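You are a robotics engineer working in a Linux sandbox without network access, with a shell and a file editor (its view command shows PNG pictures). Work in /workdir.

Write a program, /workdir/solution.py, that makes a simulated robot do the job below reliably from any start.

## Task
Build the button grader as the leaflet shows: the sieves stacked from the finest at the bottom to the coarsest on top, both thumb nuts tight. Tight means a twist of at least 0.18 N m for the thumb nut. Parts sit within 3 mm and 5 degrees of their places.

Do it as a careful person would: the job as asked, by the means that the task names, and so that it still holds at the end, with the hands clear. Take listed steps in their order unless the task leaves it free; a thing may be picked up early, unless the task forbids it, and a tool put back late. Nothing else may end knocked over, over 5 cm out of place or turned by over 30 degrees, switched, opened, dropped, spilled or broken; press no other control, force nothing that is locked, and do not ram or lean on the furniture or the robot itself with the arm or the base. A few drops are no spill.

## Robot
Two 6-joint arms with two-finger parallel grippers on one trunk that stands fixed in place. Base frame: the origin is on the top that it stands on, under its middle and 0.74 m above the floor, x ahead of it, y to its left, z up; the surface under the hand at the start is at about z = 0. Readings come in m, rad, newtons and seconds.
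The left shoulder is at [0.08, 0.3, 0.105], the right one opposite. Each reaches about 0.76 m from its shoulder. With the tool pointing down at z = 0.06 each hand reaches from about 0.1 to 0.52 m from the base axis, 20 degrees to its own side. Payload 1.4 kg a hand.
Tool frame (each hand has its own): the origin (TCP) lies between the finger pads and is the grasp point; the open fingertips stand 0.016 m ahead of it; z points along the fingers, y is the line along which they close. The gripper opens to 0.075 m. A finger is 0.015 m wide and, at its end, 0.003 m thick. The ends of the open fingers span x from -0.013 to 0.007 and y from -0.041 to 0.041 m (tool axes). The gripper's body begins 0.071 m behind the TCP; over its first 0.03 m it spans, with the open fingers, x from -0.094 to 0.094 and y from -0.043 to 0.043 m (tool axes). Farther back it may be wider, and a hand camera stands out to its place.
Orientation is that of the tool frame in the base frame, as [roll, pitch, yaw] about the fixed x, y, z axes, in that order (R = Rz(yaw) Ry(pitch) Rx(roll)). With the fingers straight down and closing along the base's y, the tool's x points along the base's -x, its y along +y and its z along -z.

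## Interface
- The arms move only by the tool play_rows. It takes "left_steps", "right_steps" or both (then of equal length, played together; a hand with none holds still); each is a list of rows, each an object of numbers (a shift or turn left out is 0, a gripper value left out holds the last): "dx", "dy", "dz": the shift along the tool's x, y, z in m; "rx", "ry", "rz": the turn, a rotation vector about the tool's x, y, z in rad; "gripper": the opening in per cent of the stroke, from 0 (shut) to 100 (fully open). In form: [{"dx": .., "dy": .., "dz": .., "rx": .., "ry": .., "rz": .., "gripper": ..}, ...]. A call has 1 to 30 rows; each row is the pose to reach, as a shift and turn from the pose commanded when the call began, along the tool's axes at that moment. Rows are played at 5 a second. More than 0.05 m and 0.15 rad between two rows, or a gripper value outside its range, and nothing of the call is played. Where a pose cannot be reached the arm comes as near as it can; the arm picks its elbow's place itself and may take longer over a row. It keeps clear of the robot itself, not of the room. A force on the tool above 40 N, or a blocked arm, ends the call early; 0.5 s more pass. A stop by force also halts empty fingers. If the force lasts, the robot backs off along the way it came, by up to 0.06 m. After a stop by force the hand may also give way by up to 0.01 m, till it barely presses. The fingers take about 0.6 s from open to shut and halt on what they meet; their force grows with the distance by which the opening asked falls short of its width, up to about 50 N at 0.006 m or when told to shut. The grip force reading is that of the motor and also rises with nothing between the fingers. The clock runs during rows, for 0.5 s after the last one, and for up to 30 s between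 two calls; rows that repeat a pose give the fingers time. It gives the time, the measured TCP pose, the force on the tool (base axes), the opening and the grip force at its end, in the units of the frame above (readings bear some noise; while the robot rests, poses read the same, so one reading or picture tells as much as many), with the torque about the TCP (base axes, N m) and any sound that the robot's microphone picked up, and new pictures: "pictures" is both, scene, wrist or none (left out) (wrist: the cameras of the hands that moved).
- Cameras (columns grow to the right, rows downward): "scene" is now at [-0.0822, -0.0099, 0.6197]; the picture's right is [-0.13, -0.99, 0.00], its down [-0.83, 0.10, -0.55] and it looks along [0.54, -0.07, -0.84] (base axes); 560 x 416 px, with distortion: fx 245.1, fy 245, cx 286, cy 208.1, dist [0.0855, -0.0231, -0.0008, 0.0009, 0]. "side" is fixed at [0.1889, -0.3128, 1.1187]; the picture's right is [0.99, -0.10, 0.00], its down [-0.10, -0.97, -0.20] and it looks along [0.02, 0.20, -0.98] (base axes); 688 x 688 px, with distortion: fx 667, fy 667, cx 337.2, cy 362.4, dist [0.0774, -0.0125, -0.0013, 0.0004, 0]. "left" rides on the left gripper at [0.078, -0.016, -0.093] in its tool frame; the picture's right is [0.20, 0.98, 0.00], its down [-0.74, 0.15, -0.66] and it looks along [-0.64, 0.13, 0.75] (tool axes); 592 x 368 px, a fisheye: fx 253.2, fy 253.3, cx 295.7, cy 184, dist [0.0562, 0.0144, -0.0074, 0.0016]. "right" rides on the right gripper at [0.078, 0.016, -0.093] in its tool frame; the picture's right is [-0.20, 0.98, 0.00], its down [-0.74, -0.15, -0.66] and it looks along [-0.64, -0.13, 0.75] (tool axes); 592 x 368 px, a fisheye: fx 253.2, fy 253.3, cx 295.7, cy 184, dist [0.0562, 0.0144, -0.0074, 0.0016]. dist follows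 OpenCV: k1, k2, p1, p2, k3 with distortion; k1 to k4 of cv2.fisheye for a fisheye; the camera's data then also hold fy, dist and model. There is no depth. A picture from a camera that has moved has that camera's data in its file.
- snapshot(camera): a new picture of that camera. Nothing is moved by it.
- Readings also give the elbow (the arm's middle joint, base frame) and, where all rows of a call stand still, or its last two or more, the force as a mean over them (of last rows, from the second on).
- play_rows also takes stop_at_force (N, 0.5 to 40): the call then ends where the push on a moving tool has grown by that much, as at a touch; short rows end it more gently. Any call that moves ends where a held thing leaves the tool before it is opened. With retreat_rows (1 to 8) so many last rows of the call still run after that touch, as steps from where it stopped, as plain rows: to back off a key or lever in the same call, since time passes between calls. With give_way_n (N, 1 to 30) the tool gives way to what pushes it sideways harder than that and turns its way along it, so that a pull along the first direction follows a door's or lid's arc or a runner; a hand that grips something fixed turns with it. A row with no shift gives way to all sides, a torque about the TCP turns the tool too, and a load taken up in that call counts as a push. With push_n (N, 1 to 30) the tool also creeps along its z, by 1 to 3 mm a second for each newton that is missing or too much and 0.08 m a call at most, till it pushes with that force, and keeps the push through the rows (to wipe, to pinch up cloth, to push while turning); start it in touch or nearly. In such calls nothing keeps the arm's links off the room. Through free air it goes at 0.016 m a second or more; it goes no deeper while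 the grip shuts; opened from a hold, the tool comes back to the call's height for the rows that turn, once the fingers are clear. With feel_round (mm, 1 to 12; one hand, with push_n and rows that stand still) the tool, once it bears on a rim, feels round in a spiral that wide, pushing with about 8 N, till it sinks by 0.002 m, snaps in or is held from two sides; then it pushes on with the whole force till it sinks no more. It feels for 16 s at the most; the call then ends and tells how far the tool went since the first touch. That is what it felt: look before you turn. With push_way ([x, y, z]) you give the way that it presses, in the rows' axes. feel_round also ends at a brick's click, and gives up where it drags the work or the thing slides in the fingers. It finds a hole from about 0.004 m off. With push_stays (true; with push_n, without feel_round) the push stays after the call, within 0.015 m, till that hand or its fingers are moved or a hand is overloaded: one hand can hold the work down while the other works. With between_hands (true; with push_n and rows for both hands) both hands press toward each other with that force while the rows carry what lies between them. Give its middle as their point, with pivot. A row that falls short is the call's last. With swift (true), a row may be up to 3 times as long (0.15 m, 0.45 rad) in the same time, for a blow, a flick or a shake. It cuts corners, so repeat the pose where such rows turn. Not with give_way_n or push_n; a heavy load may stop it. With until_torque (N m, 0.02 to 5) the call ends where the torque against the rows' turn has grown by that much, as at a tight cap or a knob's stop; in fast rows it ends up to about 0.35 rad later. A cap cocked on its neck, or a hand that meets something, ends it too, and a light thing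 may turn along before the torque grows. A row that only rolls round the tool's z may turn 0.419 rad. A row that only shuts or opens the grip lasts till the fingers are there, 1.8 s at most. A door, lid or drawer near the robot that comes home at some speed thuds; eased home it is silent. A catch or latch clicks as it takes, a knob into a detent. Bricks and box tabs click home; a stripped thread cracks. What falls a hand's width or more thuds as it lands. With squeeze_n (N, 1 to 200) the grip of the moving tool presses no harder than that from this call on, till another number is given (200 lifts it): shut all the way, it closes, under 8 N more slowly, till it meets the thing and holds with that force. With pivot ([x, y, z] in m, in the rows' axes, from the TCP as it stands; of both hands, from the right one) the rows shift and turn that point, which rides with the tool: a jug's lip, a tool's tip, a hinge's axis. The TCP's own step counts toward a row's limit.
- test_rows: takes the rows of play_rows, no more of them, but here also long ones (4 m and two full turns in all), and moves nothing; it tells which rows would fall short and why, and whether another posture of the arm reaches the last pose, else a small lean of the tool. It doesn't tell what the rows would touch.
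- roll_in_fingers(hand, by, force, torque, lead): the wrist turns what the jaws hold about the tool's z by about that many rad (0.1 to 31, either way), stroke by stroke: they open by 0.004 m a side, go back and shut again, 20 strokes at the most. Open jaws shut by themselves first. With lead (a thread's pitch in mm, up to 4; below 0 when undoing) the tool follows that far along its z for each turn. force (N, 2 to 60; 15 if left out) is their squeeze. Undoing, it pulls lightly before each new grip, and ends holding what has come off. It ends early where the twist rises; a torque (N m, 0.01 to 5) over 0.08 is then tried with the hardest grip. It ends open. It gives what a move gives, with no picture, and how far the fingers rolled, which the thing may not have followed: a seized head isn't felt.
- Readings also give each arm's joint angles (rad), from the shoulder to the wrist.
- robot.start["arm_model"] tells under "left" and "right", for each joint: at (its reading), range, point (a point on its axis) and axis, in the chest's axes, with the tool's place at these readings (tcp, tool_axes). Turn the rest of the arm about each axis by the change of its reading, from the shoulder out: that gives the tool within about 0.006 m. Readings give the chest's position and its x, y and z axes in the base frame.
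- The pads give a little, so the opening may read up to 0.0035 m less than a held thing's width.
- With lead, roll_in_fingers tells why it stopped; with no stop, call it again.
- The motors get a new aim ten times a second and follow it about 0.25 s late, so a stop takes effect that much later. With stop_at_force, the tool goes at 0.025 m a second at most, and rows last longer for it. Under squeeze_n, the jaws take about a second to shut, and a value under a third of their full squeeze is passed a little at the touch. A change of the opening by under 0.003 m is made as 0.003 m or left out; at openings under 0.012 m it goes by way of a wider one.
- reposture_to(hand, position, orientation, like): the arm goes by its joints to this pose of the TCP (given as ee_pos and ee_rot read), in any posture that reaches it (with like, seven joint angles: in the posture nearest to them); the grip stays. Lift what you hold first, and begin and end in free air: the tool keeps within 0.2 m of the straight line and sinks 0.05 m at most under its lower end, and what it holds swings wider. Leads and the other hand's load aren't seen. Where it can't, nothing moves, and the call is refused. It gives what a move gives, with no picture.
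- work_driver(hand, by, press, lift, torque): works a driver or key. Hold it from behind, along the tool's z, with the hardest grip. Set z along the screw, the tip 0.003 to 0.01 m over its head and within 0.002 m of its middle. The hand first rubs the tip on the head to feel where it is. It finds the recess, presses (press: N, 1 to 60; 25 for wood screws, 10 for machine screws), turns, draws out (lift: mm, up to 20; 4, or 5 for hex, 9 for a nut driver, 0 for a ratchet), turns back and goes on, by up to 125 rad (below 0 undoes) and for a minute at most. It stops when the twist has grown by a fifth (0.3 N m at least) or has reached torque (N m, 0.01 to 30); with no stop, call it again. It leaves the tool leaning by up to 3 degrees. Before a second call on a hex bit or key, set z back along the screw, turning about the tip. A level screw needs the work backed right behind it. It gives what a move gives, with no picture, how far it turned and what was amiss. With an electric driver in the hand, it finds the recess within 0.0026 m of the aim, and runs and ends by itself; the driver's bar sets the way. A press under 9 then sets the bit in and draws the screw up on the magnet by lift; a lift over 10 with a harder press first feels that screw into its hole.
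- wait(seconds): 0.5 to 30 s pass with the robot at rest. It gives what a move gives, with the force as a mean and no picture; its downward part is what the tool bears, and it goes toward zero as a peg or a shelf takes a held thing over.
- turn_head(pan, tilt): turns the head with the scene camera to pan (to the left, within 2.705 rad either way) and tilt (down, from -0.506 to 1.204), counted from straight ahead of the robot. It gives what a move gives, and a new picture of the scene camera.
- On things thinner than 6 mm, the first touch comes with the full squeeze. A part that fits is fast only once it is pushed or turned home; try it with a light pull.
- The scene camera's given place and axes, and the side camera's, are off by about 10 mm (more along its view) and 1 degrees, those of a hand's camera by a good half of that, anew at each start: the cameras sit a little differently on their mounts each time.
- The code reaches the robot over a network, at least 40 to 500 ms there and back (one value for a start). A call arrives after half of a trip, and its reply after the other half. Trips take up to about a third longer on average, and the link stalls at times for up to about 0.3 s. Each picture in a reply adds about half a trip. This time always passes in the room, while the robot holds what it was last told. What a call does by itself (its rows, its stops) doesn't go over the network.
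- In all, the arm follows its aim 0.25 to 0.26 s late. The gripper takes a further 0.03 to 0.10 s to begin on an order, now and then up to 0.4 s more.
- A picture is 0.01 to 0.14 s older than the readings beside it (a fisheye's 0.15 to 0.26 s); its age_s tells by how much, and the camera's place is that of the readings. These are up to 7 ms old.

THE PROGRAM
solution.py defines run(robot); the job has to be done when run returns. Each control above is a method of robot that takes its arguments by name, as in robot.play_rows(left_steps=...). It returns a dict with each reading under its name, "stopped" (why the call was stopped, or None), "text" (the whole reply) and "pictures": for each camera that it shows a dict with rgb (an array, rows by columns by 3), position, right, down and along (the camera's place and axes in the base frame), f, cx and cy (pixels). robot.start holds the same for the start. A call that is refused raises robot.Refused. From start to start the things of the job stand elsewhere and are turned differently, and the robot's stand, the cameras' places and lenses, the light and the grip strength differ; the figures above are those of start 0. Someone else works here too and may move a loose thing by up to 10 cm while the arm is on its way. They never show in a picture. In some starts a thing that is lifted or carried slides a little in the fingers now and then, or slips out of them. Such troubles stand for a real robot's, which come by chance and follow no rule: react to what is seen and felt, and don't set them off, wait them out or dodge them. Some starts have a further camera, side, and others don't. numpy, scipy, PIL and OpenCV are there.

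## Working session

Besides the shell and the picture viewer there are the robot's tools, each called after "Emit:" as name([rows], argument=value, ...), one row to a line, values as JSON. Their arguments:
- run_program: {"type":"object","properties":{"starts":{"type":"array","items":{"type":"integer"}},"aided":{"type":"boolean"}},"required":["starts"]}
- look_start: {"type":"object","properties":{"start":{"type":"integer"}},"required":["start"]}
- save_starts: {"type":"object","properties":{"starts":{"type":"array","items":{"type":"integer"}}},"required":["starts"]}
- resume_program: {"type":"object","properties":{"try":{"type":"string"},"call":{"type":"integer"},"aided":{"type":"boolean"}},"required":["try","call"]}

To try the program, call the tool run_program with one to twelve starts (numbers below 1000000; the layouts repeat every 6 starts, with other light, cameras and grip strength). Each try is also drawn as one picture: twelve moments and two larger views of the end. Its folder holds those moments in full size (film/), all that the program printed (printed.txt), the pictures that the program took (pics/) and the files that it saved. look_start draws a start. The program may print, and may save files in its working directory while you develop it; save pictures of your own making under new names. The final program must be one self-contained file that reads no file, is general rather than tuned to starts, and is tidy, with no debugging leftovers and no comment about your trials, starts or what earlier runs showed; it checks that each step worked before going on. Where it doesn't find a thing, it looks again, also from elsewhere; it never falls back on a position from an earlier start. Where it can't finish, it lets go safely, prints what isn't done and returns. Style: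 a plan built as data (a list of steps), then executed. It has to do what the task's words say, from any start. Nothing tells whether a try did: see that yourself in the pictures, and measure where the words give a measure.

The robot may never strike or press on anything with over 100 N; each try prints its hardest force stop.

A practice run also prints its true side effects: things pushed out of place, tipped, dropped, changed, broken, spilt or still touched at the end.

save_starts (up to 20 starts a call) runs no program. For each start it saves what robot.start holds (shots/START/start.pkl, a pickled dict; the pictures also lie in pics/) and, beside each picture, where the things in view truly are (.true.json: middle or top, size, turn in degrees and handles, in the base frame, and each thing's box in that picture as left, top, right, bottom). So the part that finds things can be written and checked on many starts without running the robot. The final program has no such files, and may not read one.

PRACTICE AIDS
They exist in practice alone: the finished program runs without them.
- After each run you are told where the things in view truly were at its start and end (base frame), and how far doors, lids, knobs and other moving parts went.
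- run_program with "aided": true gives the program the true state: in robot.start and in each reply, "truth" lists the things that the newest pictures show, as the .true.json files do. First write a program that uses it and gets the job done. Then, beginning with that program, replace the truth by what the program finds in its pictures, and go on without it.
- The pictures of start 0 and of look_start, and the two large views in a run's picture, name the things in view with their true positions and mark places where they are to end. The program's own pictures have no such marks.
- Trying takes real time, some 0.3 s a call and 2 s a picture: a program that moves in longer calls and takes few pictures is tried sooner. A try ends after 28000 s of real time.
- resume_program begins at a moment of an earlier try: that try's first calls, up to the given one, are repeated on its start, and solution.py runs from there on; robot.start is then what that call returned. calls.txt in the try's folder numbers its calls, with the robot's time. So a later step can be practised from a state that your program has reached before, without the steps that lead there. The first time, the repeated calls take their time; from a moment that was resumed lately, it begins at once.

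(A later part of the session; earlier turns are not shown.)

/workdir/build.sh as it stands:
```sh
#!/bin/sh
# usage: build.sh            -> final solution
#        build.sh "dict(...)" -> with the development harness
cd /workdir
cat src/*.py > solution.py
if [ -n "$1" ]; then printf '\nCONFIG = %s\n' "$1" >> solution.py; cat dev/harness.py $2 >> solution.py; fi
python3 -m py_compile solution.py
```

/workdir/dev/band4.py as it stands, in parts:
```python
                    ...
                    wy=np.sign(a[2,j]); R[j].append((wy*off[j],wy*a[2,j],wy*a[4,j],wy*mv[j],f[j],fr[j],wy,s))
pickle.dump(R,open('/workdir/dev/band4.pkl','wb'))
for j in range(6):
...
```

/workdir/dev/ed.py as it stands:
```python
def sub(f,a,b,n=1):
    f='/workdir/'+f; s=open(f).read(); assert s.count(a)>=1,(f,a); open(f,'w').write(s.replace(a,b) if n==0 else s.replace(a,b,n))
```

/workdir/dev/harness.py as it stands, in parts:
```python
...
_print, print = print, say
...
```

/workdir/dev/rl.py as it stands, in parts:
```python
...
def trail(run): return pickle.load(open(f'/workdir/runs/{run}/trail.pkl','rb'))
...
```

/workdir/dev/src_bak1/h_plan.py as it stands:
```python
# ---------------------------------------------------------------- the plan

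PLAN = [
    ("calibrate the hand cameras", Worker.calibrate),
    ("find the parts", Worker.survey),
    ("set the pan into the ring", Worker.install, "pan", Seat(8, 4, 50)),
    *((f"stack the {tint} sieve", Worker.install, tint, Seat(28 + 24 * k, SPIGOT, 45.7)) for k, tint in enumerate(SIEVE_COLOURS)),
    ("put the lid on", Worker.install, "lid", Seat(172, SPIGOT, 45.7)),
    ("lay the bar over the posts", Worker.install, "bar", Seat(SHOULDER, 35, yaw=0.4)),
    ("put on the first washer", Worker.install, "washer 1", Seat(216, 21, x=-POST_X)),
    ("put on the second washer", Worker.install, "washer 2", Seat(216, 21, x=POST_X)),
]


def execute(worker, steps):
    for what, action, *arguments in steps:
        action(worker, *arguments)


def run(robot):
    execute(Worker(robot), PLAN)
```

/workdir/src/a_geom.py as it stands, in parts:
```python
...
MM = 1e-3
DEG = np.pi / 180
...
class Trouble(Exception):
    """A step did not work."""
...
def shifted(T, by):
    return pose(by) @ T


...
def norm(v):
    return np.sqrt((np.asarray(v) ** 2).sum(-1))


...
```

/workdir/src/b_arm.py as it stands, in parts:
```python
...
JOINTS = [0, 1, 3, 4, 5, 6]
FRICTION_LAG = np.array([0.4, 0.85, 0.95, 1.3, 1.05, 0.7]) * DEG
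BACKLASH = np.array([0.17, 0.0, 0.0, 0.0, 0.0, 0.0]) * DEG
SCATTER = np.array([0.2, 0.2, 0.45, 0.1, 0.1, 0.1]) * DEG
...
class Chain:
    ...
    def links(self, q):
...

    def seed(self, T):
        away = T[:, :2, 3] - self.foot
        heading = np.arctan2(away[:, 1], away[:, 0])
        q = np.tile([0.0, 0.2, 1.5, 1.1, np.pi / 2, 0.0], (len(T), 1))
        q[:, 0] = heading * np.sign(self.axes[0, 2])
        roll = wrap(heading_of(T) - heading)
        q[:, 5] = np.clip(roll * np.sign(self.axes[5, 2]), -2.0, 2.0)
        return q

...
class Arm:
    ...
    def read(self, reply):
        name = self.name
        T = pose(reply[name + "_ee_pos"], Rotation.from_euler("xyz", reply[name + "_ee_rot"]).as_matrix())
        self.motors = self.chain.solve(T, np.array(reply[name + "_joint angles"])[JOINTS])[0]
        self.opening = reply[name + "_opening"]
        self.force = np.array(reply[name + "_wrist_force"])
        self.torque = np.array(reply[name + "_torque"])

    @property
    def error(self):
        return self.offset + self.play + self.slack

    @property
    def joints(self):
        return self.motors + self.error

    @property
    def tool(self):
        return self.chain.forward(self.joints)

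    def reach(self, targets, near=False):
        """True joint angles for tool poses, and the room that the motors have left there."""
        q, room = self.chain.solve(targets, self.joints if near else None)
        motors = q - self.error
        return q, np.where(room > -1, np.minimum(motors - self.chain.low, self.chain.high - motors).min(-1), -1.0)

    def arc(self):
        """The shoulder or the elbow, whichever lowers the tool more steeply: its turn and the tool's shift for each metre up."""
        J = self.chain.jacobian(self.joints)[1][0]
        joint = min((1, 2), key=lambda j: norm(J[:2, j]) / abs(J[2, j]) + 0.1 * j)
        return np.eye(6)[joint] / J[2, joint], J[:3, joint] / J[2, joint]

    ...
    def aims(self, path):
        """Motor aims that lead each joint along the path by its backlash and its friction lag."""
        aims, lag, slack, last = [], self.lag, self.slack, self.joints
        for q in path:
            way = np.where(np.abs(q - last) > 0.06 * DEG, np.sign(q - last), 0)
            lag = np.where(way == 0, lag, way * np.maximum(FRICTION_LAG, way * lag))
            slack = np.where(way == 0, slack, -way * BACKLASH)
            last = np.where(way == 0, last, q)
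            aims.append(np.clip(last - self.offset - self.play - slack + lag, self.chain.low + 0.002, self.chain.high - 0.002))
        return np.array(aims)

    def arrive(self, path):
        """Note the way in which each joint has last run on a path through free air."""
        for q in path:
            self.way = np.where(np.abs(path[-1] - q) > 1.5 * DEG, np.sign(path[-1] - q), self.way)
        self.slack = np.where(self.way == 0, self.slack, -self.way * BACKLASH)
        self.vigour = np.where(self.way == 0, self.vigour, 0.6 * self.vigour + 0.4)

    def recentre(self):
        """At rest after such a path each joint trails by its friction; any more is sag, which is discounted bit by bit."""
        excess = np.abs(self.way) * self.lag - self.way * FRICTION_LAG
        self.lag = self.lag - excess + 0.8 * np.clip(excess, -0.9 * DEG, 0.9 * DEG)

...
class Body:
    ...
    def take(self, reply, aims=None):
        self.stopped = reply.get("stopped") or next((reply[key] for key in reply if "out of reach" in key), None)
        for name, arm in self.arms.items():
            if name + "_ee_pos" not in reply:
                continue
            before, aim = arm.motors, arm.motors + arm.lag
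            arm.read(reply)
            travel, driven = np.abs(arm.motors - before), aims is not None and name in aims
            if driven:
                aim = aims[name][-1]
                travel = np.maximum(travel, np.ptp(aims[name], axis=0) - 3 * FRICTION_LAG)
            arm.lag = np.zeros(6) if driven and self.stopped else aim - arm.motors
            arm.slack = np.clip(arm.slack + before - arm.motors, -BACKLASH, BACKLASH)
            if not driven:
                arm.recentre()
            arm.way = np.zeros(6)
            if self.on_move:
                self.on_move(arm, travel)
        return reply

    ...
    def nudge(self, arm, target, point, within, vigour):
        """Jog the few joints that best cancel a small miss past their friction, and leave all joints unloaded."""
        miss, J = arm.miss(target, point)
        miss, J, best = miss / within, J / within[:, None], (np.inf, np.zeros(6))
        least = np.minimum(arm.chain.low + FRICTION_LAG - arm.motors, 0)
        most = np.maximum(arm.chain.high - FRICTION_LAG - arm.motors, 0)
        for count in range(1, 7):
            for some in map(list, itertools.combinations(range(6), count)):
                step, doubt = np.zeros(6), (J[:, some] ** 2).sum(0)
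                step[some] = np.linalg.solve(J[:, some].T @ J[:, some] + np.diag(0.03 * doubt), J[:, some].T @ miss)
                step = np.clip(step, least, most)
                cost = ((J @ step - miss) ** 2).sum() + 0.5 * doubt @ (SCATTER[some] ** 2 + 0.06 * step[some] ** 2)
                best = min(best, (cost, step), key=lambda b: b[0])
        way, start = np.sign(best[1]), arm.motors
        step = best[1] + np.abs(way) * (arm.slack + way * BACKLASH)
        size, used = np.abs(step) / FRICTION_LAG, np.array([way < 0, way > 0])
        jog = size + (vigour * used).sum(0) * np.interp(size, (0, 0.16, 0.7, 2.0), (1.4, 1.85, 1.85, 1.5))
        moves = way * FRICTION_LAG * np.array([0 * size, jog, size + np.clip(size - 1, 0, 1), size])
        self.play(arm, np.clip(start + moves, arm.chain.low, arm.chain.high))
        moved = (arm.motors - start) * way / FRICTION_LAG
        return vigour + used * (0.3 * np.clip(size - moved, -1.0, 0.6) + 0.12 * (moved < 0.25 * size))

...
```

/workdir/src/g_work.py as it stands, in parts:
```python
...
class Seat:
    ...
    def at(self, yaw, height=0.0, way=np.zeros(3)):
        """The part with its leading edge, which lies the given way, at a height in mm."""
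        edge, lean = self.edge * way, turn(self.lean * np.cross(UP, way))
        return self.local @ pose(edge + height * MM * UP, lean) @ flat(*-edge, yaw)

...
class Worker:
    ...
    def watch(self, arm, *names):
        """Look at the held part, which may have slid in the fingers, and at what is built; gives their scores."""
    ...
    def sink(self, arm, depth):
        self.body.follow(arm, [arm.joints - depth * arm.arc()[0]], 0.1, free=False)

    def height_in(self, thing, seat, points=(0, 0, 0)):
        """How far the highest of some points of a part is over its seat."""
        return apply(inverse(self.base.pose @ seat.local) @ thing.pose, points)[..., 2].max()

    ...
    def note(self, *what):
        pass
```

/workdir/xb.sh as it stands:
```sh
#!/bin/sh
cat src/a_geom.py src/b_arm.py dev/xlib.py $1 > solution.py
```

```bash
cd /workdir && sed -n 300,570p src/g_work.py; cat src/h_plan.py
```

```text
            before = self.base.pose
            if not any(score > FOUND for thing, score in self.watch(arm).items() if thing is not arm.held):
                self.base.loosen(spread(1.0, 0.0, 0.0, 0.5))
                if self.look("scene", things=[self.base]).get(self.base, 1.0) < 0.3:
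                    self.scene.lose(self.base)
                    self.find(self.base)
            if norm(self.base.pose[:3, 3] - before[:3, 3]) < 0.015:
                return
        raise Trouble("the base does not stay in its place")

    def carry(self, arm, goal, speed=0.3, **options):
        """Move the held part straight to a pose."""
        self.body.line(arm, goal @ inverse(arm.held.local), speed, **options)

    def sink(self, arm, depth):
        self.body.follow(arm, [arm.joints - depth * arm.arc()[0]], 0.1, free=False)

    def height_in(self, thing, seat, points=(0, 0, 0)):
        """How far the highest of some points of a part is over its seat."""
        return apply(inverse(self.base.pose @ seat.local) @ thing.pose, points)[..., 2].max()

    def let_go(self, arm, opening):
        thing = arm.held
        self.body.grip(arm, opening)
        arm.held = None
        thing.hang_on(self.base)

    def sits(self, thing, place, *names):
        """See whether a part that has been let go lies level and low in its place."""
        place = place @ flat(0, 0, 0, yaw_of(thing.local))
        thing.put(self.base, place, spread(2.5, 2.5, 2.5, 1.0 * bool(thing.shape.period)))
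        self.base.loosen(spread(0.7, 0.0, 0.0, 0.3))
        score = self.look(*names, things=self.scene.built()).get(thing, 0.0)
        off = thing.local[:3, 3] - place[:3, 3]
        proud = off[2] + min(thing.shape.radius, 0.05) * lean_of(thing.local)
        self.note("sits", off / MM, lean_of(thing.local) / DEG, proud / MM, score)
        if score < FOUND:
            self.scene.lose(thing)
        if not thing.known or proud > 2.5 * MM or norm(off[:2]) > (2.6 + self.failures) * MM:
            return False
        thing.expect(shifted(place, off * (1, 1, 0)), spread(5.0, 0.1, 0.1, 5.0))
        return True

    def leave(self, arm, seat, *names):
        """Let go of a part in its seat, see that it sits there, and lift the hand clear."""
        thing = arm.held
        self.let_go(arm, min(arm.opening + 8 * MM, HOLDS[thing.shape].opening))
        seated = self.sits(thing, seat.local, arm.name, *names)
        self.body.grip(arm, HOLDS[thing.shape].opening - 4 * MM)
        self.rise(arm, 30 * MM)
        if not seated:
            raise Trouble(f"the {thing.name} does not sit right")

    def nest(self, arm, yaw, seat):
        """Set the held part in low edge first, draw it against the wall there, and let the far edge drop in."""
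        thing, way, play = arm.held, self.inward(seat), 1.6 * MM * bool(seat.lean)
        edge, low = turn((0, 0, -yaw)) @ (seat.edge * way), seat.depth - 3.5

        def goal(height, drawn):
            return self.base.pose @ shifted(seat.at(yaw, height, way), self.astray(seat) + drawn * way)

        def above():
            return shifted(goal(seat.depth - 1, -play), 5 * MM * arm.arc()[1])

        def inside():
            return goal(low, max(play, -self.astray(seat) @ way))

        self.fetch(arm, seat.at(yaw, seat.depth + 25, way))
        for lenience in (1.4, 1.8, 2.2, 2.8):
            self.carry(arm, above())
            self.line_up(arm, above, edge, spread(1.2, 2.0, 1.5, 4.0))
            for share in (0.6, 1.0):
                self.sink(arm, share * max(0.0, self.height_in(thing, seat, edge) - low * MM))
            self.note("down", miss_of(thing.pose, goal(low, -play), edge))
            self.body.settle(arm, inside() @ inverse(thing.local), spread(0.8, 1.5, 2.0, 4.0), 5, apply(thing.local, edge), False)
            self.note("drawn", miss_of(thing.pose, inside(), edge))
            self.watch(arm)
            self.note("seen", miss_of(thing.pose, inside(), edge))
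            if close(miss_of(thing.pose, inside(), edge), spread(lenience, 2 * lenience, 4.0, 15.0)):
                return self.leave(arm, seat)
            self.sink(arm, self.height_in(thing, seat, edge) - (seat.depth + 4) * MM)
        raise Trouble(f"the {thing.name} does not go into its place")

    def slip_on(self, arm, yaw, seat):
        """Line the held part's holes up with the studs, try them, and slide it down."""
        thing, holes = arm.held, np.outer((-1, 1), (POST_X * MM * (arm.held.shape is BAR), 0, 0))
        within = spread(0.8, 2.0, 0.8, 0.4) * (1, 1, 1, 3, 1, 1) if thing.shape is BAR else spread(0.8, 2.0, 2.5, 6.0)

        def goal():
            return shifted(self.base.pose @ shifted(seat.at(yaw, seat.depth), aside), 4 * MM * arm.arc()[1])

        def entered(depth):
            """Sink so many mm below the studs' tips, and see how far the holes have followed."""
            self.sink(arm, self.height_in(thing, seat) - (seat.depth - depth) * MM)
            self.watch(arm, *cameras)
            self.note("tried", depth, self.height_in(thing, seat, holes) / MM - seat.depth, np.round(arm.lag / DEG, 1).tolist())
            return seat.depth - self.height_in(thing, seat, holes) / MM

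        self.fetch(arm, seat.at(yaw, seat.depth + 25))
        cameras = self.witness(arm, seat.at(yaw, seat.depth)[:3, 3])
        for aside in np.vstack([np.zeros((2, 3)), circle(1.25 * MM, 0.0, 5)[[0, 2, 4, 1, 3]]]):
            self.carry(arm, goal())
            self.line_up(arm, goal, np.zeros(3), within, *cameras)
            if entered(6.0) > 0.5 and entered(11.0) > 4.0:
                self.carry(arm, self.base.pose @ seat.at(yaw, -1.0), 0.12, free=False, stop_at_force=25)
                return self.leave(arm, seat, *cameras)
            self.sink(arm, self.height_in(thing, seat) - (seat.depth + 5) * MM)
        raise Trouble(f"the {thing.name} does not go over its stud")

    def start_nut(self, arm, yaw, seat):
        """Press the held nut on its stud and turn it till the thread has caught."""
        nut = arm.held

        def goal():
            return shifted(self.base.pose @ seat.at(yaw, seat.depth + 3), 4 * MM * arm.arc()[1])

        self.fetch(arm, seat.at(yaw, seat.depth + 25))
        for _ in range(4):
            cameras = self.witness(arm, seat.at(yaw, seat.depth)[:3, 3])
            self.carry(arm, goal())
            self.line_up(arm, goal, np.zeros(3), spread(1.0, 2.2, 2.5, 8.0), *cameras)
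            self.park(self.other(arm))
            self.sink(arm, self.height_in(nut, seat) - (seat.depth + 1) * MM)
            self.twirl(arm, nut, seat.sweep, 0.6, press=4 * MM)
            self.watch(arm)
            off = miss_of(nut.pose, self.base.pose @ seat.at(yaw, seat.depth))
            self.note("started", -off, lean_of(nut.pose) / DEG)
            if -off[2] < 1.5 * MM and norm(off[:2]) < 3 * MM:
                self.let_go(arm, HOLDS[NUT].opening)
                if not self.sits(nut, seat.at(0.0, seat.depth), arm.name):
                    raise Trouble(f"the {nut.name} does not sit on its thread")
                return self.rise(arm, 25 * MM)
            self.twirl(arm, nut, -seat.sweep, 0.8)
            self.rise(arm, 8 * MM)
        raise Trouble(f"the {nut.name} does not catch its thread")

    # ---- screwing

    def twirl(self, arm, nut, angle, speed, press=0.0):
        """Turn the tool clockwise about a nut's axis."""
        start = raised(arm.tool, -press)
        angles = np.linspace(0, -angle, int(2 + abs(angle) / 0.1))
        self.body.trace(arm, [about(nut.pose[:3, 3], a) @ start for a in angles], speed, free=False)

    def widest_stroke(self, nut, seat):
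        """The arm, its grip, and the first and last heading of the widest clear turn about a nut in its seat."""
        best, hold, spot = (0.0, None), HOLDS[NUT], (self.base.pose @ seat.local)[:3, 3]
        for arm in self.arms.values():
            headings = np.arctan2(*(spot[:2] - arm.chain.foot)[::-1]) + np.arange(65, -66, -5) * DEG
            for tilt, grip in hold.grips():
                poses = [raised(flat(*spot, heading) @ grip, lift) for heading in headings for lift in (0.0, seat.depth * MM)]
                clear = self.space.merit(arm, poses, hold.opening, nut, True).reshape(-1, 2).min(1) > 1.3
                for first, last in np.flatnonzero(np.diff(np.r_[0, clear, 0])).reshape(-1, 2):
                    worth = headings[first] - headings[last - 1] - 1.2 * abs(tilt - 30 * DEG) - norm(spot[:2] - arm.chain.foot)
                    above = raised(flat(*spot, (headings[first] + headings[last - 1]) / 2) @ grip, (seat.depth + 25) * MM)
                    if arm.reach(above)[1] > 2 * DEG:
                        best = max(best, (worth + 0.6, (arm, grip, headings[first], headings[last - 1])), key=lambda b: b[0])
        if best[1] is None:
            raise Trouble(f"no hand can turn the {nut.name}")
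        self.note("stroke", best[1][0].name, 180 - lean_of(best[1][1]) / DEG, best[1][2] / DEG, best[1][3] / DEG)
        return best[1]

    def swing(self, arm, nut, grip, heading):
        """Turn the open hand round a nut to a heading."""
        now = heading + wrap(heading_of(arm.tool) - heading)
        headings = np.linspace(now, heading, int(2 + abs(heading - now) / 0.1))
        self.body.trace(arm, [flat(*nut.pose[:3, 3], h) @ grip for h in headings], 1.4)

    def stroke(self, arm, nut, seat, grip, first, last, squeeze=None):
        """Turn a nut by one stroke, or without a squeeze the open hand alone; gives the torque read at its end."""
        hold = HOLDS[NUT]
        self.swing(arm, nut, grip, first)
        self.track(arm, nut, seat)
        self.body.settle(arm, flat(*nut.pose[:3, 3], first) @ grip, spread(1.3, 1.8, 2.5, 5.0), 3, PAD)
        if squeeze:
            self.body.grip(arm, 0.0, squeeze)
            if not hold.fits(arm.opening):
                self.body.grip(arm, hold.opening)
                raise Trouble(f"the fingers missed the {nut.name}")
        self.twirl(arm, nut, first - last, 1.2)
        torque = (arm.torque + np.cross(arm.tool[:3, 3] - nut.pose[:3, 3], arm.force))[2]
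        self.note("turned", squeeze, torque, arm.torque * 100, arm.force, self.height_in(nut, seat) / MM, wrap(heading_of(arm.tool) - last) / DEG)
        self.body.grip(arm, hold.opening)
        return torque

    def tighten(self, name, seat):
        """Turn a nut down till it twice withstands the torque at its seat; the fingers slip before they can harm it."""
        nut = self.things[name]
        arm, grip, first, last = self.widest_stroke(nut, seat)
        self.park(self.other(arm))
        self.go(arm, flat(*raised(nut.pose, 22 * MM)[:3, 3], (first + last) / 2) @ grip, HOLDS[NUT].opening)
        self.track(arm, nut, seat)
        self.body.line(arm, flat(*nut.pose[:3, 3], (first + last) / 2) @ grip)
        friction, descent = [self.stroke(arm, nut, seat, grip, first, last)], PITCH * (first - last) / (2 * np.pi)
        squeeze, proofs, firm = 25, 0, False
        for _ in range(int(1.3 * (self.height_in(nut, seat) + 2 * MM) / descent) + 8):
            reading = self.stroke(arm, nut, seat, grip, min(first, last + 30 * DEG) if firm else first, last, squeeze)
            torque, low = reading - np.median(friction), self.height_in(nut, seat) < 2.5 * MM
            firm = low and torque > TIGHT / 2.5
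            if not low:
                friction.append(reading)
            if not firm:
                nut.nominal = raised(nut.nominal, -descent)
            elif torque > TIGHT and squeeze > 30:
                proofs += 1
            else:
                squeeze = min(max(squeeze + 4, 33), 50)
            if proofs == 2:
                break
        self.swing(arm, nut, grip, (first + last) / 2)
        self.rise(arm, 28 * MM)
        if proofs < 2:
            raise Trouble(f"the {nut.name} does not come tight at its seat")

    def track(self, arm, nut, seat):
        """See how far down its stud a nut is."""
        nut.loosen(spread(0.3, 0.3, 0.3, 0.0))
        nut.expect(seat.at(yaw_of(nut.local)), spread(0.3, 100.0, 0.3, 5.0))
        self.base.loosen(spread(0.8, 0.0, 0.0, 0.6))
        for _ in range(2):
            if self.look(arm.name, things=self.scene.built()).get(nut, 0.0) > FOUND:
                return
            nut.loosen(spread(2.0, 2.0, 0.0, 0.0))
        raise Trouble(f"the {nut.name} is not seen on its stud")

    def install(self, name, seat, method):
        method(self, *self.pick(self.things[name], seat), seat)

    # ---- when something has gone wrong

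    def put_back(self, arm):
        """Set the held part down where it was taken from the table."""
        thing, hold = arm.held, HOLDS[arm.held.shape]
        grip = inverse(thing.local)
        upright = tool_pose(grip[:3, 3], heading_of(grip), np.clip(np.pi - lean_of(grip), 15 * DEG, 50 * DEG))
        sunk = apply(upright @ thing.local, thing.shape.corners)[:, 2].min()

        def spot(yaw, lift):
            return raised(self.homes[thing] @ flat(0, 0, 0, yaw) @ upright, lift - sunk)

        yaw = self.best_turn(arm, thing, lambda yaw: [spot(yaw, 0.0), spot(yaw, HOVER)], Space.WALL_X)[1]
        self.park(self.other(arm))
        self.go(arm, spot(yaw, HOVER))
        self.body.line(arm, spot(yaw, -1.5 * MM), 0.3, free=False)
        self.body.grip(arm, hold.opening)
        arm.held = None
        thing.put(Ground, flat(*thing.pose[:2, 3], 0.0, yaw_of(thing.pose)), spread(4.0, 0.1, 0.1, 3.0 * bool(thing.shape.period)))
        self.rise(arm, HOVER)

    def recover(self):
        """Get both hands empty and clear."""
        for arm in self.arms.values():
            if arm.held and not HOLDS[arm.held.shape].fits(arm.opening):
                self.scene.lose(arm.held)
                arm.held = None
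            if self.space.gauge(arm, arm.joints[None], arm.opening)[0][0] < Space.MARGIN / 2:
                self.rise(arm, 40 * MM)
            if arm.held:
                self.put_back(arm)

    def retire(self):
        self.recover()
        for arm in self.arms.values():
            self.park(arm)

    def note(self, *what):
        pass


# ---------------------------------------------------------------- the plan

TRIES = 7
STUDS = {"left": POST_X, "right": -POST_X}
NUT_SEATS = {side: Seat(226, 8, sweep=60, x=x) for side, x in STUDS.items()}
PLAN = [
    *((f"calibrate the {side} camera", Worker.calibrate, side) for side in HANDS),
    ("find the parts", Worker.survey),
    ("set the pan into the ring", Worker.install, "pan", Seat(8.7, 4), Worker.nest),
    *((f"stack the {tint} sieve", Worker.install, tint, Seat(28.7 + 24 * k, SPIGOT, 45.7, 5), Worker.nest)
      for k, tint in enumerate(SIEVE_COLOURS)),
    ("put the lid on", Worker.install, "lid", Seat(172.7, SPIGOT, 45.7, 5), Worker.nest),
    ("put the bar over the studs", Worker.install, "bar", Seat(SHOULDER, STUD_TOP - SHOULDER), Worker.slip_on),
    *((f"put the {side} washer on", Worker.install, f"{side} washer", Seat(216, STUD_TOP - 216, x=x), Worker.slip_on)
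      for side, x in STUDS.items()),
    *((f"start the {side} nut", Worker.install, f"{side} nut", seat, Worker.start_nut) for side, seat in NUT_SEATS.items()),
    *((f"tighten the {side} nut", Worker.tighten, f"{side} nut", seat) for side, seat in NUT_SEATS.items()),
    ("take the hands clear", Worker.retire),
]


def attempt(worker, what, action, *arguments):
    """Carry out one step, with fresh tries where it goes wrong; tells whether it is done."""
    for worker.failures in range(TRIES):
        try:
            if worker.failures:
                worker.recover()
            action(worker, *arguments)
            return True
        except (Trouble, worker.robot.Refused) as trouble:
            print(f"Trying to {what}: {trouble}.")
    return False


def execute(worker, plan):
    for done, step in enumerate(plan):
        if not attempt(worker, *step):
            attempt(worker, "let go safely", Worker.retire)
            print("Not done: " + "; ".join(what for what, *_ in plan[done:]) + ".")
            return
    print("The grader is built.")


def run(robot):
    execute(Worker(robot), PLAN)
```

```bash
cd /workdir && cat dev/band5.py; cat dev/ed.py; cat dev/bt.py; cat lg.sh; ls runs/030_start30 runs/030_start26 runs/030_start32 | grep ck_ | tr '\n' ' '
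```

```text
from band3 import *
rows=[]
for s in D:
    for h in HANDS:
        if (s,h)==(26,'right'): continue
        ch=W.arms[h].chain; X=samples(s,h,1); Q={d['c']:d['q'] for d in D[s] if d['h']==h}
        L=ch.links(np.array([Q[int(c)] for c in X[:,6]]))
        sh,el,sw=(L[:,j,:3,:3]@ch.points[j]+L[:,j,:3,3] for j in (1,2,4))
        g=norm((el+2*sw-3*sh)[:,:2]); rows.append(np.c_[X[:,0],X[:,1],g,X[:,2:5]@np.array([1,.8,1.2])])
way,raw,g,g0=np.vstack(rows).T
print(np.polyfit(g,g0,1),np.std(g0-np.polyval(np.polyfit(g,g0,1),g)))
A=np.c_[way,way*g,g,np.ones(len(g))]; w=np.ones(len(A))
for _ in range(6):
    c=np.linalg.lstsq(A*w[:,None],raw*w,rcond=None)[0]; r=raw-A@c; w=1/np.sqrt(1+(r/0.25)**2)
print(c,1.48*np.median(np.abs(r)))
for lo in np.arange(0.1,0.9,0.1):
    m=(g>lo)&(g<lo+0.1)
    if m.sum()>8: print(round(lo,1),m.sum(),'down',np.percentile(raw[m&(way>0)],[16,50,84]),'up',np.percentile(raw[m&(way<0)],[16,50,84]))
def sub(f,a,b,n=1):
    f='/workdir/'+f; s=open(f).read(); assert s.count(a)>=1,(f,a); open(f,'w').write(s.replace(a,b) if n==0 else s.replace(a,b,n))
from rl import *
import re
np.set_printoptions(precision=1,suppress=True,linewidth=220,floatmode='fixed')
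for run in sys.argv[2:]:
    L=looks(run); T={t[0]:t for t in trail(run)}
    step=None
    print('==',run)
    for line in open(f'/workdir/runs/{run}/log.txt'):
        m=re.search(r'STEP (\d+)',line)
        if m: step=int(m.group(1))
        m=re.match(r'\[(\d+) \d+s\]\s+tried (\S+) (\S+)',line)
        if not m or str(step) not in sys.argv[1].split(','): continue
        c=int(m.group(1)); d=L[c]; w=thaw(d['state']); p=pic_of(run,d); v=w.scene.view(d['cam'],p)
        w.scene.observe(v,w.scene.built())
        arm=[a for a in w.arms.values() if a.held][0]; th=arm.held
        rel=inverse(w.base.pose)@th.pose
        if th.name=='bar': hs=[(apply(rel,np.array([x*np.sign(rel[0,0]),0,0])*MM)/MM-(x,0,237)) for x in (-86,86)]
        else: hs=[rel[:3,3]/MM-(86*np.sign(rel[0,3]),0,237)]
        k=max(k for k in T if k<c and T[k][1]=='play_rows'); k0=max(j for j in T if j<k and arm.name+'_joint angles' in T[j][3])
        dq=(np.array(T[k][3][arm.name+'_joint angles'])-T[k0][3][arm.name+'_joint angles'])[JOINTS]/DEG
        df=np.array(T[c-2][3][arm.name+'_wrist_force'])-T[k0][3][arm.name+'_wrist_force']
        tr=[t for t in d['truth'] if norm(np.array(t['centre'])-th.pose[:3,3])<0.02 and t['name'] in('clamp bar','rubber washer')]
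        print(c,m.group(2),*hs,'arc',np.round(inverse(w.base.pose)[:3,:3]@arm.arc()[1],2)[:2].tolist(),'dq',dq,'lag',round(arm.lag[1]/DEG,1),round(arm.lag[2]/DEG,1),'df',df,tr and (tr[0]['foot_top_z'][0],tr[0]['tilt']))
#!/bin/sh
# lg.sh RUN [from,to] : condensed log
sed -n "${2:-1,\$}p" /workdir/runs/$1/log.txt | sed -E 's/ +/ /g' | cut -c1-${W:-260}
ck_0.pkl ck_1155.pkl ck_1348.pkl ck_1349.pkl ck_148.pkl ck_16.pkl ck_207.pkl ck_252.pkl ck_287.pkl ck_38.pkl ck_390.pkl ck_450.pkl ck_494.pkl ck_524.pkl ck_8.pkl ck_805.pkl ck_857.pkl ck_907.pkl ck_950.pkl ck_996.pkl ck_0.pkl ck_1098.pkl ck_1162.pkl ck_1209.pkl ck_1260.pkl ck_1338.pkl ck_1491.pkl ck_16.pkl ck_1659.pkl ck_1660.pkl ck_179.pkl ck_220.pkl ck_254.pkl ck_289.pkl ck_329.pkl ck_363.pkl ck_38.pkl ck_399.pkl ck_77.pkl ck_8.pkl ck_0.pkl ck_1033.pkl ck_104.pkl ck_1195.pkl ck_1196.pkl ck_139.pkl ck_16.pkl ck_256.pkl ck_291.pkl ck_364.pkl ck_38.pkl ck_422.pkl ck_457.pkl ck_68.pkl ck_690.pkl ck_734.pkl ck_792.pkl ck_8.pkl ck_843.pkl ck_883.pkl 
```

```bash
cd /workdir && cat > /tmp/e1.py <<'EOF'
import sys; sys.path.insert(0,'/workdir/dev')
from ed import sub
f='src/b_arm.py'
sub(f,"FRICTION_LAG = np.array([0.4, 0.85, 0.95, 1.3, 1.05, 0.7]) * DEG\n","FRICTION_LAG = np.array([0.45, 0.32, 1.1, 1.35, 1.0, 0.8]) * DEG\nLAG_BY_STRETCH = np.array([0.0, 1.36, 0.0, 0.0, 0.0, 0.0]) * DEG\n")
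sub(f,"    def seed(self, T):",'''    def friction(self, q):
        """How far each joint trails its aim; the shoulder does so the more, the farther the arm is stretched."""
        L = self.links(q)
        shoulder, elbow, wrist = (L[:, j, :2, :3] @ self.points[j] + L[:, j, :2, 3] for j in (1, 2, 4))
        lag = FRICTION_LAG + np.outer(norm(elbow + 2 * wrist - 3 * shoulder), LAG_BY_STRETCH)
        return lag[0] if np.ndim(q) == 1 else lag

    def seed(self, T):''')
sub(f,"    def reach(self, targets, near=False):",'''    @property
    def friction(self):
        return self.chain.friction(self.joints)

    def reach(self, targets, near=False):''')
sub(f,"""        for q in path:
            way = np.where(np.abs(q - last)""","""        for q, friction in zip(path, self.chain.friction(path)):
            way = np.where(np.abs(q - last)""")
sub(f,"way * np.maximum(FRICTION_LAG, way * lag))","way * np.maximum(friction, way * lag))")
sub(f,'''        """Note the way in which each joint has last run on a path through free air."""
        for q in path:
            self.way = np.where(np.abs(path[-1] - q) > 1.5 * DEG, np.sign(path[-1] - q), self.way)
''','''        """Note the way in which each joint has last run on a path through free air, unless it turned back at the end."""
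        for left in path[-1] - path:
            self.way = np.where(np.abs(left) > 1.5 * DEG, np.sign(left), self.way * (left * self.way > -0.05 * DEG))
''')
sub(f,"self.lag - self.way * FRICTION_LAG","self.lag - self.way * self.friction")
sub(f,"- 3 * FRICTION_LAG)","- 3 * arm.friction)")
sub(f,"""        least = np.minimum(arm.chain.low + FRICTION_LAG - arm.motors, 0)
        most = np.maximum(arm.chain.high - FRICTION_LAG - arm.motors, 0)
""","""        start, friction = arm.motors, arm.friction
        least, most = np.minimum(arm.chain.low + friction - start, 0), np.maximum(arm.chain.high - friction - start, 0)
""")
sub(f,"way, start = np.sign(best[1]), arm.motors","way = np.sign(best[1])")
sub(f,"np.abs(step) / FRICTION_LAG","np.abs(step) / friction")
sub(f,"moves = way * FRICTION_LAG *","moves = way * friction *")
sub(f,"* way / FRICTION_LAG","* way / friction")
f='src/g_work.py'
sub(f,'''            return shifted(self.base.pose @ shifted(seat.at(yaw, seat.depth), aside), 4 * MM * arm.arc()[1])

        def entered(depth):
            """Sink so many mm below the studs' tips, and see how far the holes have followed."""
            self.sink(arm, self.height_in(thing, seat) - (seat.depth - depth) * MM)
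            self.watch(arm, *cameras)
            self.note("tried", depth, self.height_in(thing, seat, holes) / MM - seat.depth, np.round(arm.lag / DEG, 1).tolist())
            return seat.depth - self.height_in(thing, seat, holes) / MM
''','''            return shifted(self.base.pose @ shifted(seat.at(yaw, seat.depth - 1), aside), 5 * MM * arm.arc()[1])

        def over_tips(points=(0, 0, 0)):
            return self.height_in(thing, seat, points) - seat.depth * MM

        def enters():
            """Sink past the studs' tips in short steps, and see whether the holes have followed."""
            for depth in (2 * MM, 6.5 * MM):
                self.sink(arm, over_tips() + depth)
            self.note("felt", over_tips() / MM)
            if over_tips() < -2 * MM:
                self.sink(arm, over_tips() + 11 * MM)
            self.watch(arm, *cameras)
            self.note("tried", 11.0, over_tips(holes) / MM, np.round(arm.lag / DEG, 1).tolist())
            return over_tips(holes) < -4 * MM
''')
sub(f,"if entered(6.0) > 0.5 and entered(11.0) > 4.0:","if enters():")
sub(f,"            self.sink(arm, self.height_in(thing, seat) - (seat.depth + 5) * MM)\n        raise Trouble(f\"the {thing.name} does not go over","            self.sink(arm, over_tips() - 5 * MM)\n        raise Trouble(f\"the {thing.name} does not go over")
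EOF
python3 /tmp/e1.py && grep -n "FRICTION_LAG" src/*.py; ./build.sh "dict(last=12,resume=('030_start30',399))" && grep STEP runs/030_start30/log.txt | cut -c1-120; grep -h "STEP 11\|STEP 12" runs/030_start{24,26,32}/log.txt | cut -c1-120
```

```text
src/b_arm.py:4:FRICTION_LAG = np.array([0.45, 0.32, 1.1, 1.35, 1.0, 0.8]) * DEG
src/b_arm.py:50:        lag = FRICTION_LAG + np.outer(norm(elbow + 2 * wrist - 3 * shoulder), LAG_BY_STRETCH)
[0 0s] STEP 0 calibrate the left camera t=0 pics=0 cpu=1 real=0
[8 12s] STEP 1 calibrate the right camera t=12 pics=2 cpu=1 real=34
[16 25s] STEP 2 find the parts t=25 pics=4 cpu=1 real=66
[38 73s] STEP 3 set the pan into the ring t=73 pics=11 cpu=11 real=176
[77 132s] STEP 4 stack the yellow sieve t=132 pics=21 cpu=16 real=334
[179 300s] STEP 5 stack the green sieve t=300 pics=46 cpu=43 real=723
[220 368s] STEP 6 stack the white sieve t=368 pics=55 cpu=50 real=905
[254 429s] STEP 7 stack the blue sieve t=429 pics=63 cpu=59 real=1028
[289 490s] STEP 8 stack the orange sieve t=490 pics=72 cpu=69 real=1169
[329 557s] STEP 9 stack the red sieve t=557 pics=81 cpu=78 real=1303
[363 611s] STEP 10 put the lid on t=611 pics=90 cpu=85 real=1407
[399 669s] STEP 11 put the bar over the studs t=669 pics=99 cpu=92 real=1538
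[1098 1600s] STEP 12 put the left washer on t=1600 pics=381 cpu=297 real=3696
[1162 1700s] STEP 13 put the right washer on t=1700 pics=405 cpu=312 real=3970
[1209 1780s] STEP 14 start the left nut t=1780 pics=421 cpu=323 real=4221
[1260 1867s] STEP 15 start the right nut t=1867 pics=439 cpu=334 real=4534
[1338 2003s] STEP 16 tighten the left nut t=2003 pics=465 cpu=352 real=4995
[1491 2380s] STEP 17 tighten the right nut t=2380 pics=489 cpu=370 real=6531
[1659 2788s] STEP 18 take the hands clear t=2788 pics=515 cpu=393 real=8195
[343 652s] STEP 11 put the bar over the studs t=652 pics=85 cpu=74 real=1433
[563 998s] STEP 12 put the left washer on t=998 pics=173 cpu=127 real=2353
[524 779s] STEP 11 put the bar over the studs t=779 pics=125 cpu=99 real=1833
[805 1118s] STEP 12 put the left washer on t=1118 pics=239 cpu=171 real=2662
[457 784s] STEP 11 put the bar over the studs t=784 pics=110 cpu=97 real=1842
[690 1122s] STEP 12 put the left washer on t=1122 pics=200 cpu=152 real=2736
```

```bash
cd /workdir && cat > /tmp/t.py <<'EOF'
import pickle
for r,c in (('030_start30',399),('030_start26',524),('030_start32',457)):
    T={t[0]:t for t in pickle.load(open(f'/workdir/runs/{r}/trail.pkl','rb'))}
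    print(r,c,T[c][3]['time'])
EOF
python3 /tmp/t.py; ./build.sh "dict(last=12,joints=1,resume=({669:('030_start30',399),779:('030_start26',524)},0))"
```

```text
030_start30 399 668.6
030_start26 524 778.7
030_start32 457 784.0
```

Emit:
resume_program(try="030_start30", call=399, aided=true)

```text
start 30: the program ran to its end; ended at 746 s after 43 calls; force stops 0; side effects: none; picture: runs/031_start30/film.png
truly, at the start (base frame, m): grader base middle [0.27, -0.057, 0.118], turned -90.0 degrees; catch pan middle [0.182, -0.241, 0.013], turned -84.0 degrees; sieve middle [0.368, 0.26, 0.015], turned -117.0 degrees; sieve middle [0.212, -0.414, 0.015], turned -89.0 degrees; sieve middle [0.233, 0.13, 0.015], turned -99.0 degrees; sieve middle [0.381, -0.248, 0.015], turned -93.0 degrees; sieve middle [0.214, 0.289, 0.015], turned -74.0 degrees; sieve middle [0.368, 0.13, 0.015], turned -72.0 degrees; grader lid middle [0.383, -0.391, 0.014], turned -82.0 degrees; clamp bar middle [0.41, -0.058, 0.007], turned -95.0 degrees; rubber washer middle [0.391, 0.391, 0.005], turned -82.0 degrees; rubber washer middle [0.48, -0.417, 0.005], turned -75.0 degrees; thumb nut middle [0.273, 0.393, 0.009], turned -114.0 degrees; thumb nut middle [0.231, -0.505, 0.009], turned -110.0 degrees; leaflet middle [0.569, 0.242, 0.133], turned -88.0 degrees
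truly, at the end (base frame, m): grader base middle [0.27, -0.057, 0.118], turned -90.0 degrees; catch pan middle [0.269, -0.057, 0.022], turned -28.0 degrees; sieve middle [0.269, -0.057, 0.044], turned -145.0 degrees; sieve middle [0.268, -0.058, 0.068], turned 14.0 degrees; sieve middle [0.268, -0.057, 0.092], turned -112.0 degrees; sieve middle [0.268, -0.057, 0.116], turned -51.0 degrees; sieve middle [0.268, -0.057, 0.14], turned -147.0 degrees; sieve middle [0.268, -0.056, 0.164], turned -102.0 degrees; grader lid middle [0.269, -0.056, 0.187], turned -22.0 degrees; clamp bar middle [0.27, -0.057, 0.21], turned -89.0 degrees; rubber washer middle [0.391, 0.391, 0.005], turned -82.0 degrees; rubber washer middle [0.48, -0.417, 0.005], turned -75.0 degrees; thumb nut middle [0.273, 0.393, 0.009], turned -114.0 degrees; thumb nut middle [0.231, -0.505, 0.009], turned -110.0 degrees; leaflet middle [0.569, 0.242, 0.133], turned -88.0 degrees
truly, parts that move: light switch rocker turns from -7 (shut) to 7 (open) degrees: 7 at the start, 7 to 7 on the way, 7 at the end
[442] The grader is built.
[442] END t=746 pics=14 cpu=14 real=227
```

```bash
cd /workdir; ls runs | tail -3
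```

```text
030_start34
030_start35
031_start30
```

```bash
cd /workdir && W=200 ./lg.sh 031_start30 | grep -v " look " | head -70
```

```text
[399 0s] STEP 11 put the bar over the studs t=0 pics=0 cpu=1 real=0
[399 0s] chose 4.34 left 140.0 [-28.1 0.0 17.4 0.0 0.0 0.0]
[400 674s] want [-85.74, -12.86, 9.46, 3.54, -0.96, -6.26] over [-0.91, -0.13, -0.06, 0.46, -0.76, -0.08] lag [0.12, 1.33, -1.34, 1.32, -0.06, 0.01] [0.15, -1.03, 1.16, 0.86, -0.25, -0.68]
[401 679s] want [74.59, 49.45, -17.14, -26.33, -29.97, -47.93] over [0.16, -0.4, 0.19, 0.15, -0.02, -0.09] lag [0.43, -0.44, -0.16, -0.77, -0.18, -0.31] [0.29, 2.13, -1.29, -1.52, -1.01, -0.79]
[404 684s] want [-0.37, 2.23, 6.26, -8.38, -0.56, -0.38] over [-0.12, 0.18, 0.24, -0.01, 0.24, -0.07] lag [0.31, 2.1, -1.3, -1.37, -1.01, -0.73] [-0.29, 1.91, 0.86, -1.46, -1.25, -0.69]
[407 687s] want [0.08, 1.04, 2.26, -3.44, -0.27, 0.15] over [-0.08, -0.3, 0.65, -0.31, 0.06, 0.54] lag [-0.27, 1.82, 0.91, -1.3, -1.16, -0.56] [0.52, 2.12, 0.44, -1.06, -1.18, 0.26]
[412 696s] want [0.0, -3.09, -9.11, 12.2, 0.0, 0.0] over [-0.0, -0.05, 0.57, -0.42, 0.04, -0.07] lag [0.05, 0.0, 0.02, -0.05, 0.02, 0.05] [0.06, -1.71, -1.67, 1.71, -0.02, 0.12]
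[415 702s] want [15.07, -19.83, -19.4, 29.32, 9.34, 20.06] over [0.14, -0.8, 0.32, 0.57, -0.04, 0.12] lag [0.05, -1.67, -1.57, 1.44, -0.05, 0.06] [0.26, -1.02, 0.71, -1.92, 0.87, 0.65]
[418 712s] want [124.06, -13.93, 15.05, -12.71, 58.55, 46.49] over [0.32, -0.29, 0.19, 0.31, -0.57, -0.84] lag [0.31, -0.58, 0.43, 0.9, 0.05, -0.62] [-1.12, -0.39, 0.91, -1.75, -0.59, 0.05]
[421 716s] want [-0.7, -1.81, 8.04, -6.42, -0.3, -0.4] over [-0.11, 0.1, 0.42, 0.08, 0.12, -0.19] lag [0.21, -0.96, 0.57, -1.47, 0.74, 0.52] [-0.36, -1.43, 0.71, -1.63, -1.12, -0.57]
[424 717s] hover [-2.2 -0.9 3.0 -0.2 -0.3 -0.1]
[429 723s] hover [-0.7 0.2 0.4 0.2 0.2 -0.1]
[430 726s] want [0.0, 0.88, 0.0, 0.0, 0.0, 0.0] over [-0.0, -0.05, 0.2, -0.04, -0.09, 0.09] lag [-0.09, 0.0, -0.09, 0.05, -0.07, -0.07] [0.01, 1.37, -0.29, 0.09, 0.02, -0.16]
[431 728s] want [0.0, 0.55, 0.0, 0.0, 0.0, 0.0] over [-0.01, -0.54, 0.02, -0.02, -0.01, -0.01] lag [0.01, 1.37, -0.29, 0.09, 0.02, -0.16] [0.03, 1.91, -0.3, 0.11, 0.03, -0.14]
[431 728s] felt -3.09
[432 729s] want [0.0, 1.23, 0.0, 0.0, 0.0, 0.0] over [-0.03, -0.21, 0.15, 0.27, -0.43, -0.12] lag [0.03, 1.91, -0.3, 0.11, 0.03, -0.14] [0.06, 2.11, -0.45, -0.17, 0.45, -0.02]
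[435 731s] tried 11.0 -8.51 [0.1, 2.1, -0.4, -0.2, 0.4, -0.0]
[436 737s] want [0.3, -4.7, 12.49, -10.05, 0.92, 0.07] over [0.04, 0.07, -0.47, 0.32, 0.06, 0.2] lag [0.06, 2.11, -0.45, -0.17, 0.45, -0.02] [0.38, -1.42, 1.57, -1.76, 0.94, 0.59]
[440 741s] sits [-0.2 0.3 -0.3] 0.4 0.1 0.82
[442 746s] want [0.0, 2.45, -10.03, 7.58, 0.0, 0.0] over [-0.0, -0.65, 0.5, -0.8, -0.08, -0.08] lag [0.15, -0.12, 0.19, -0.1, 0.05, 0.08] [0.21, 1.95, -1.6, 2.08, 0.13, 0.16]
[442 746s] The grader is built.
[442 746s] END t=746 pics=14 cpu=14 real=227
```

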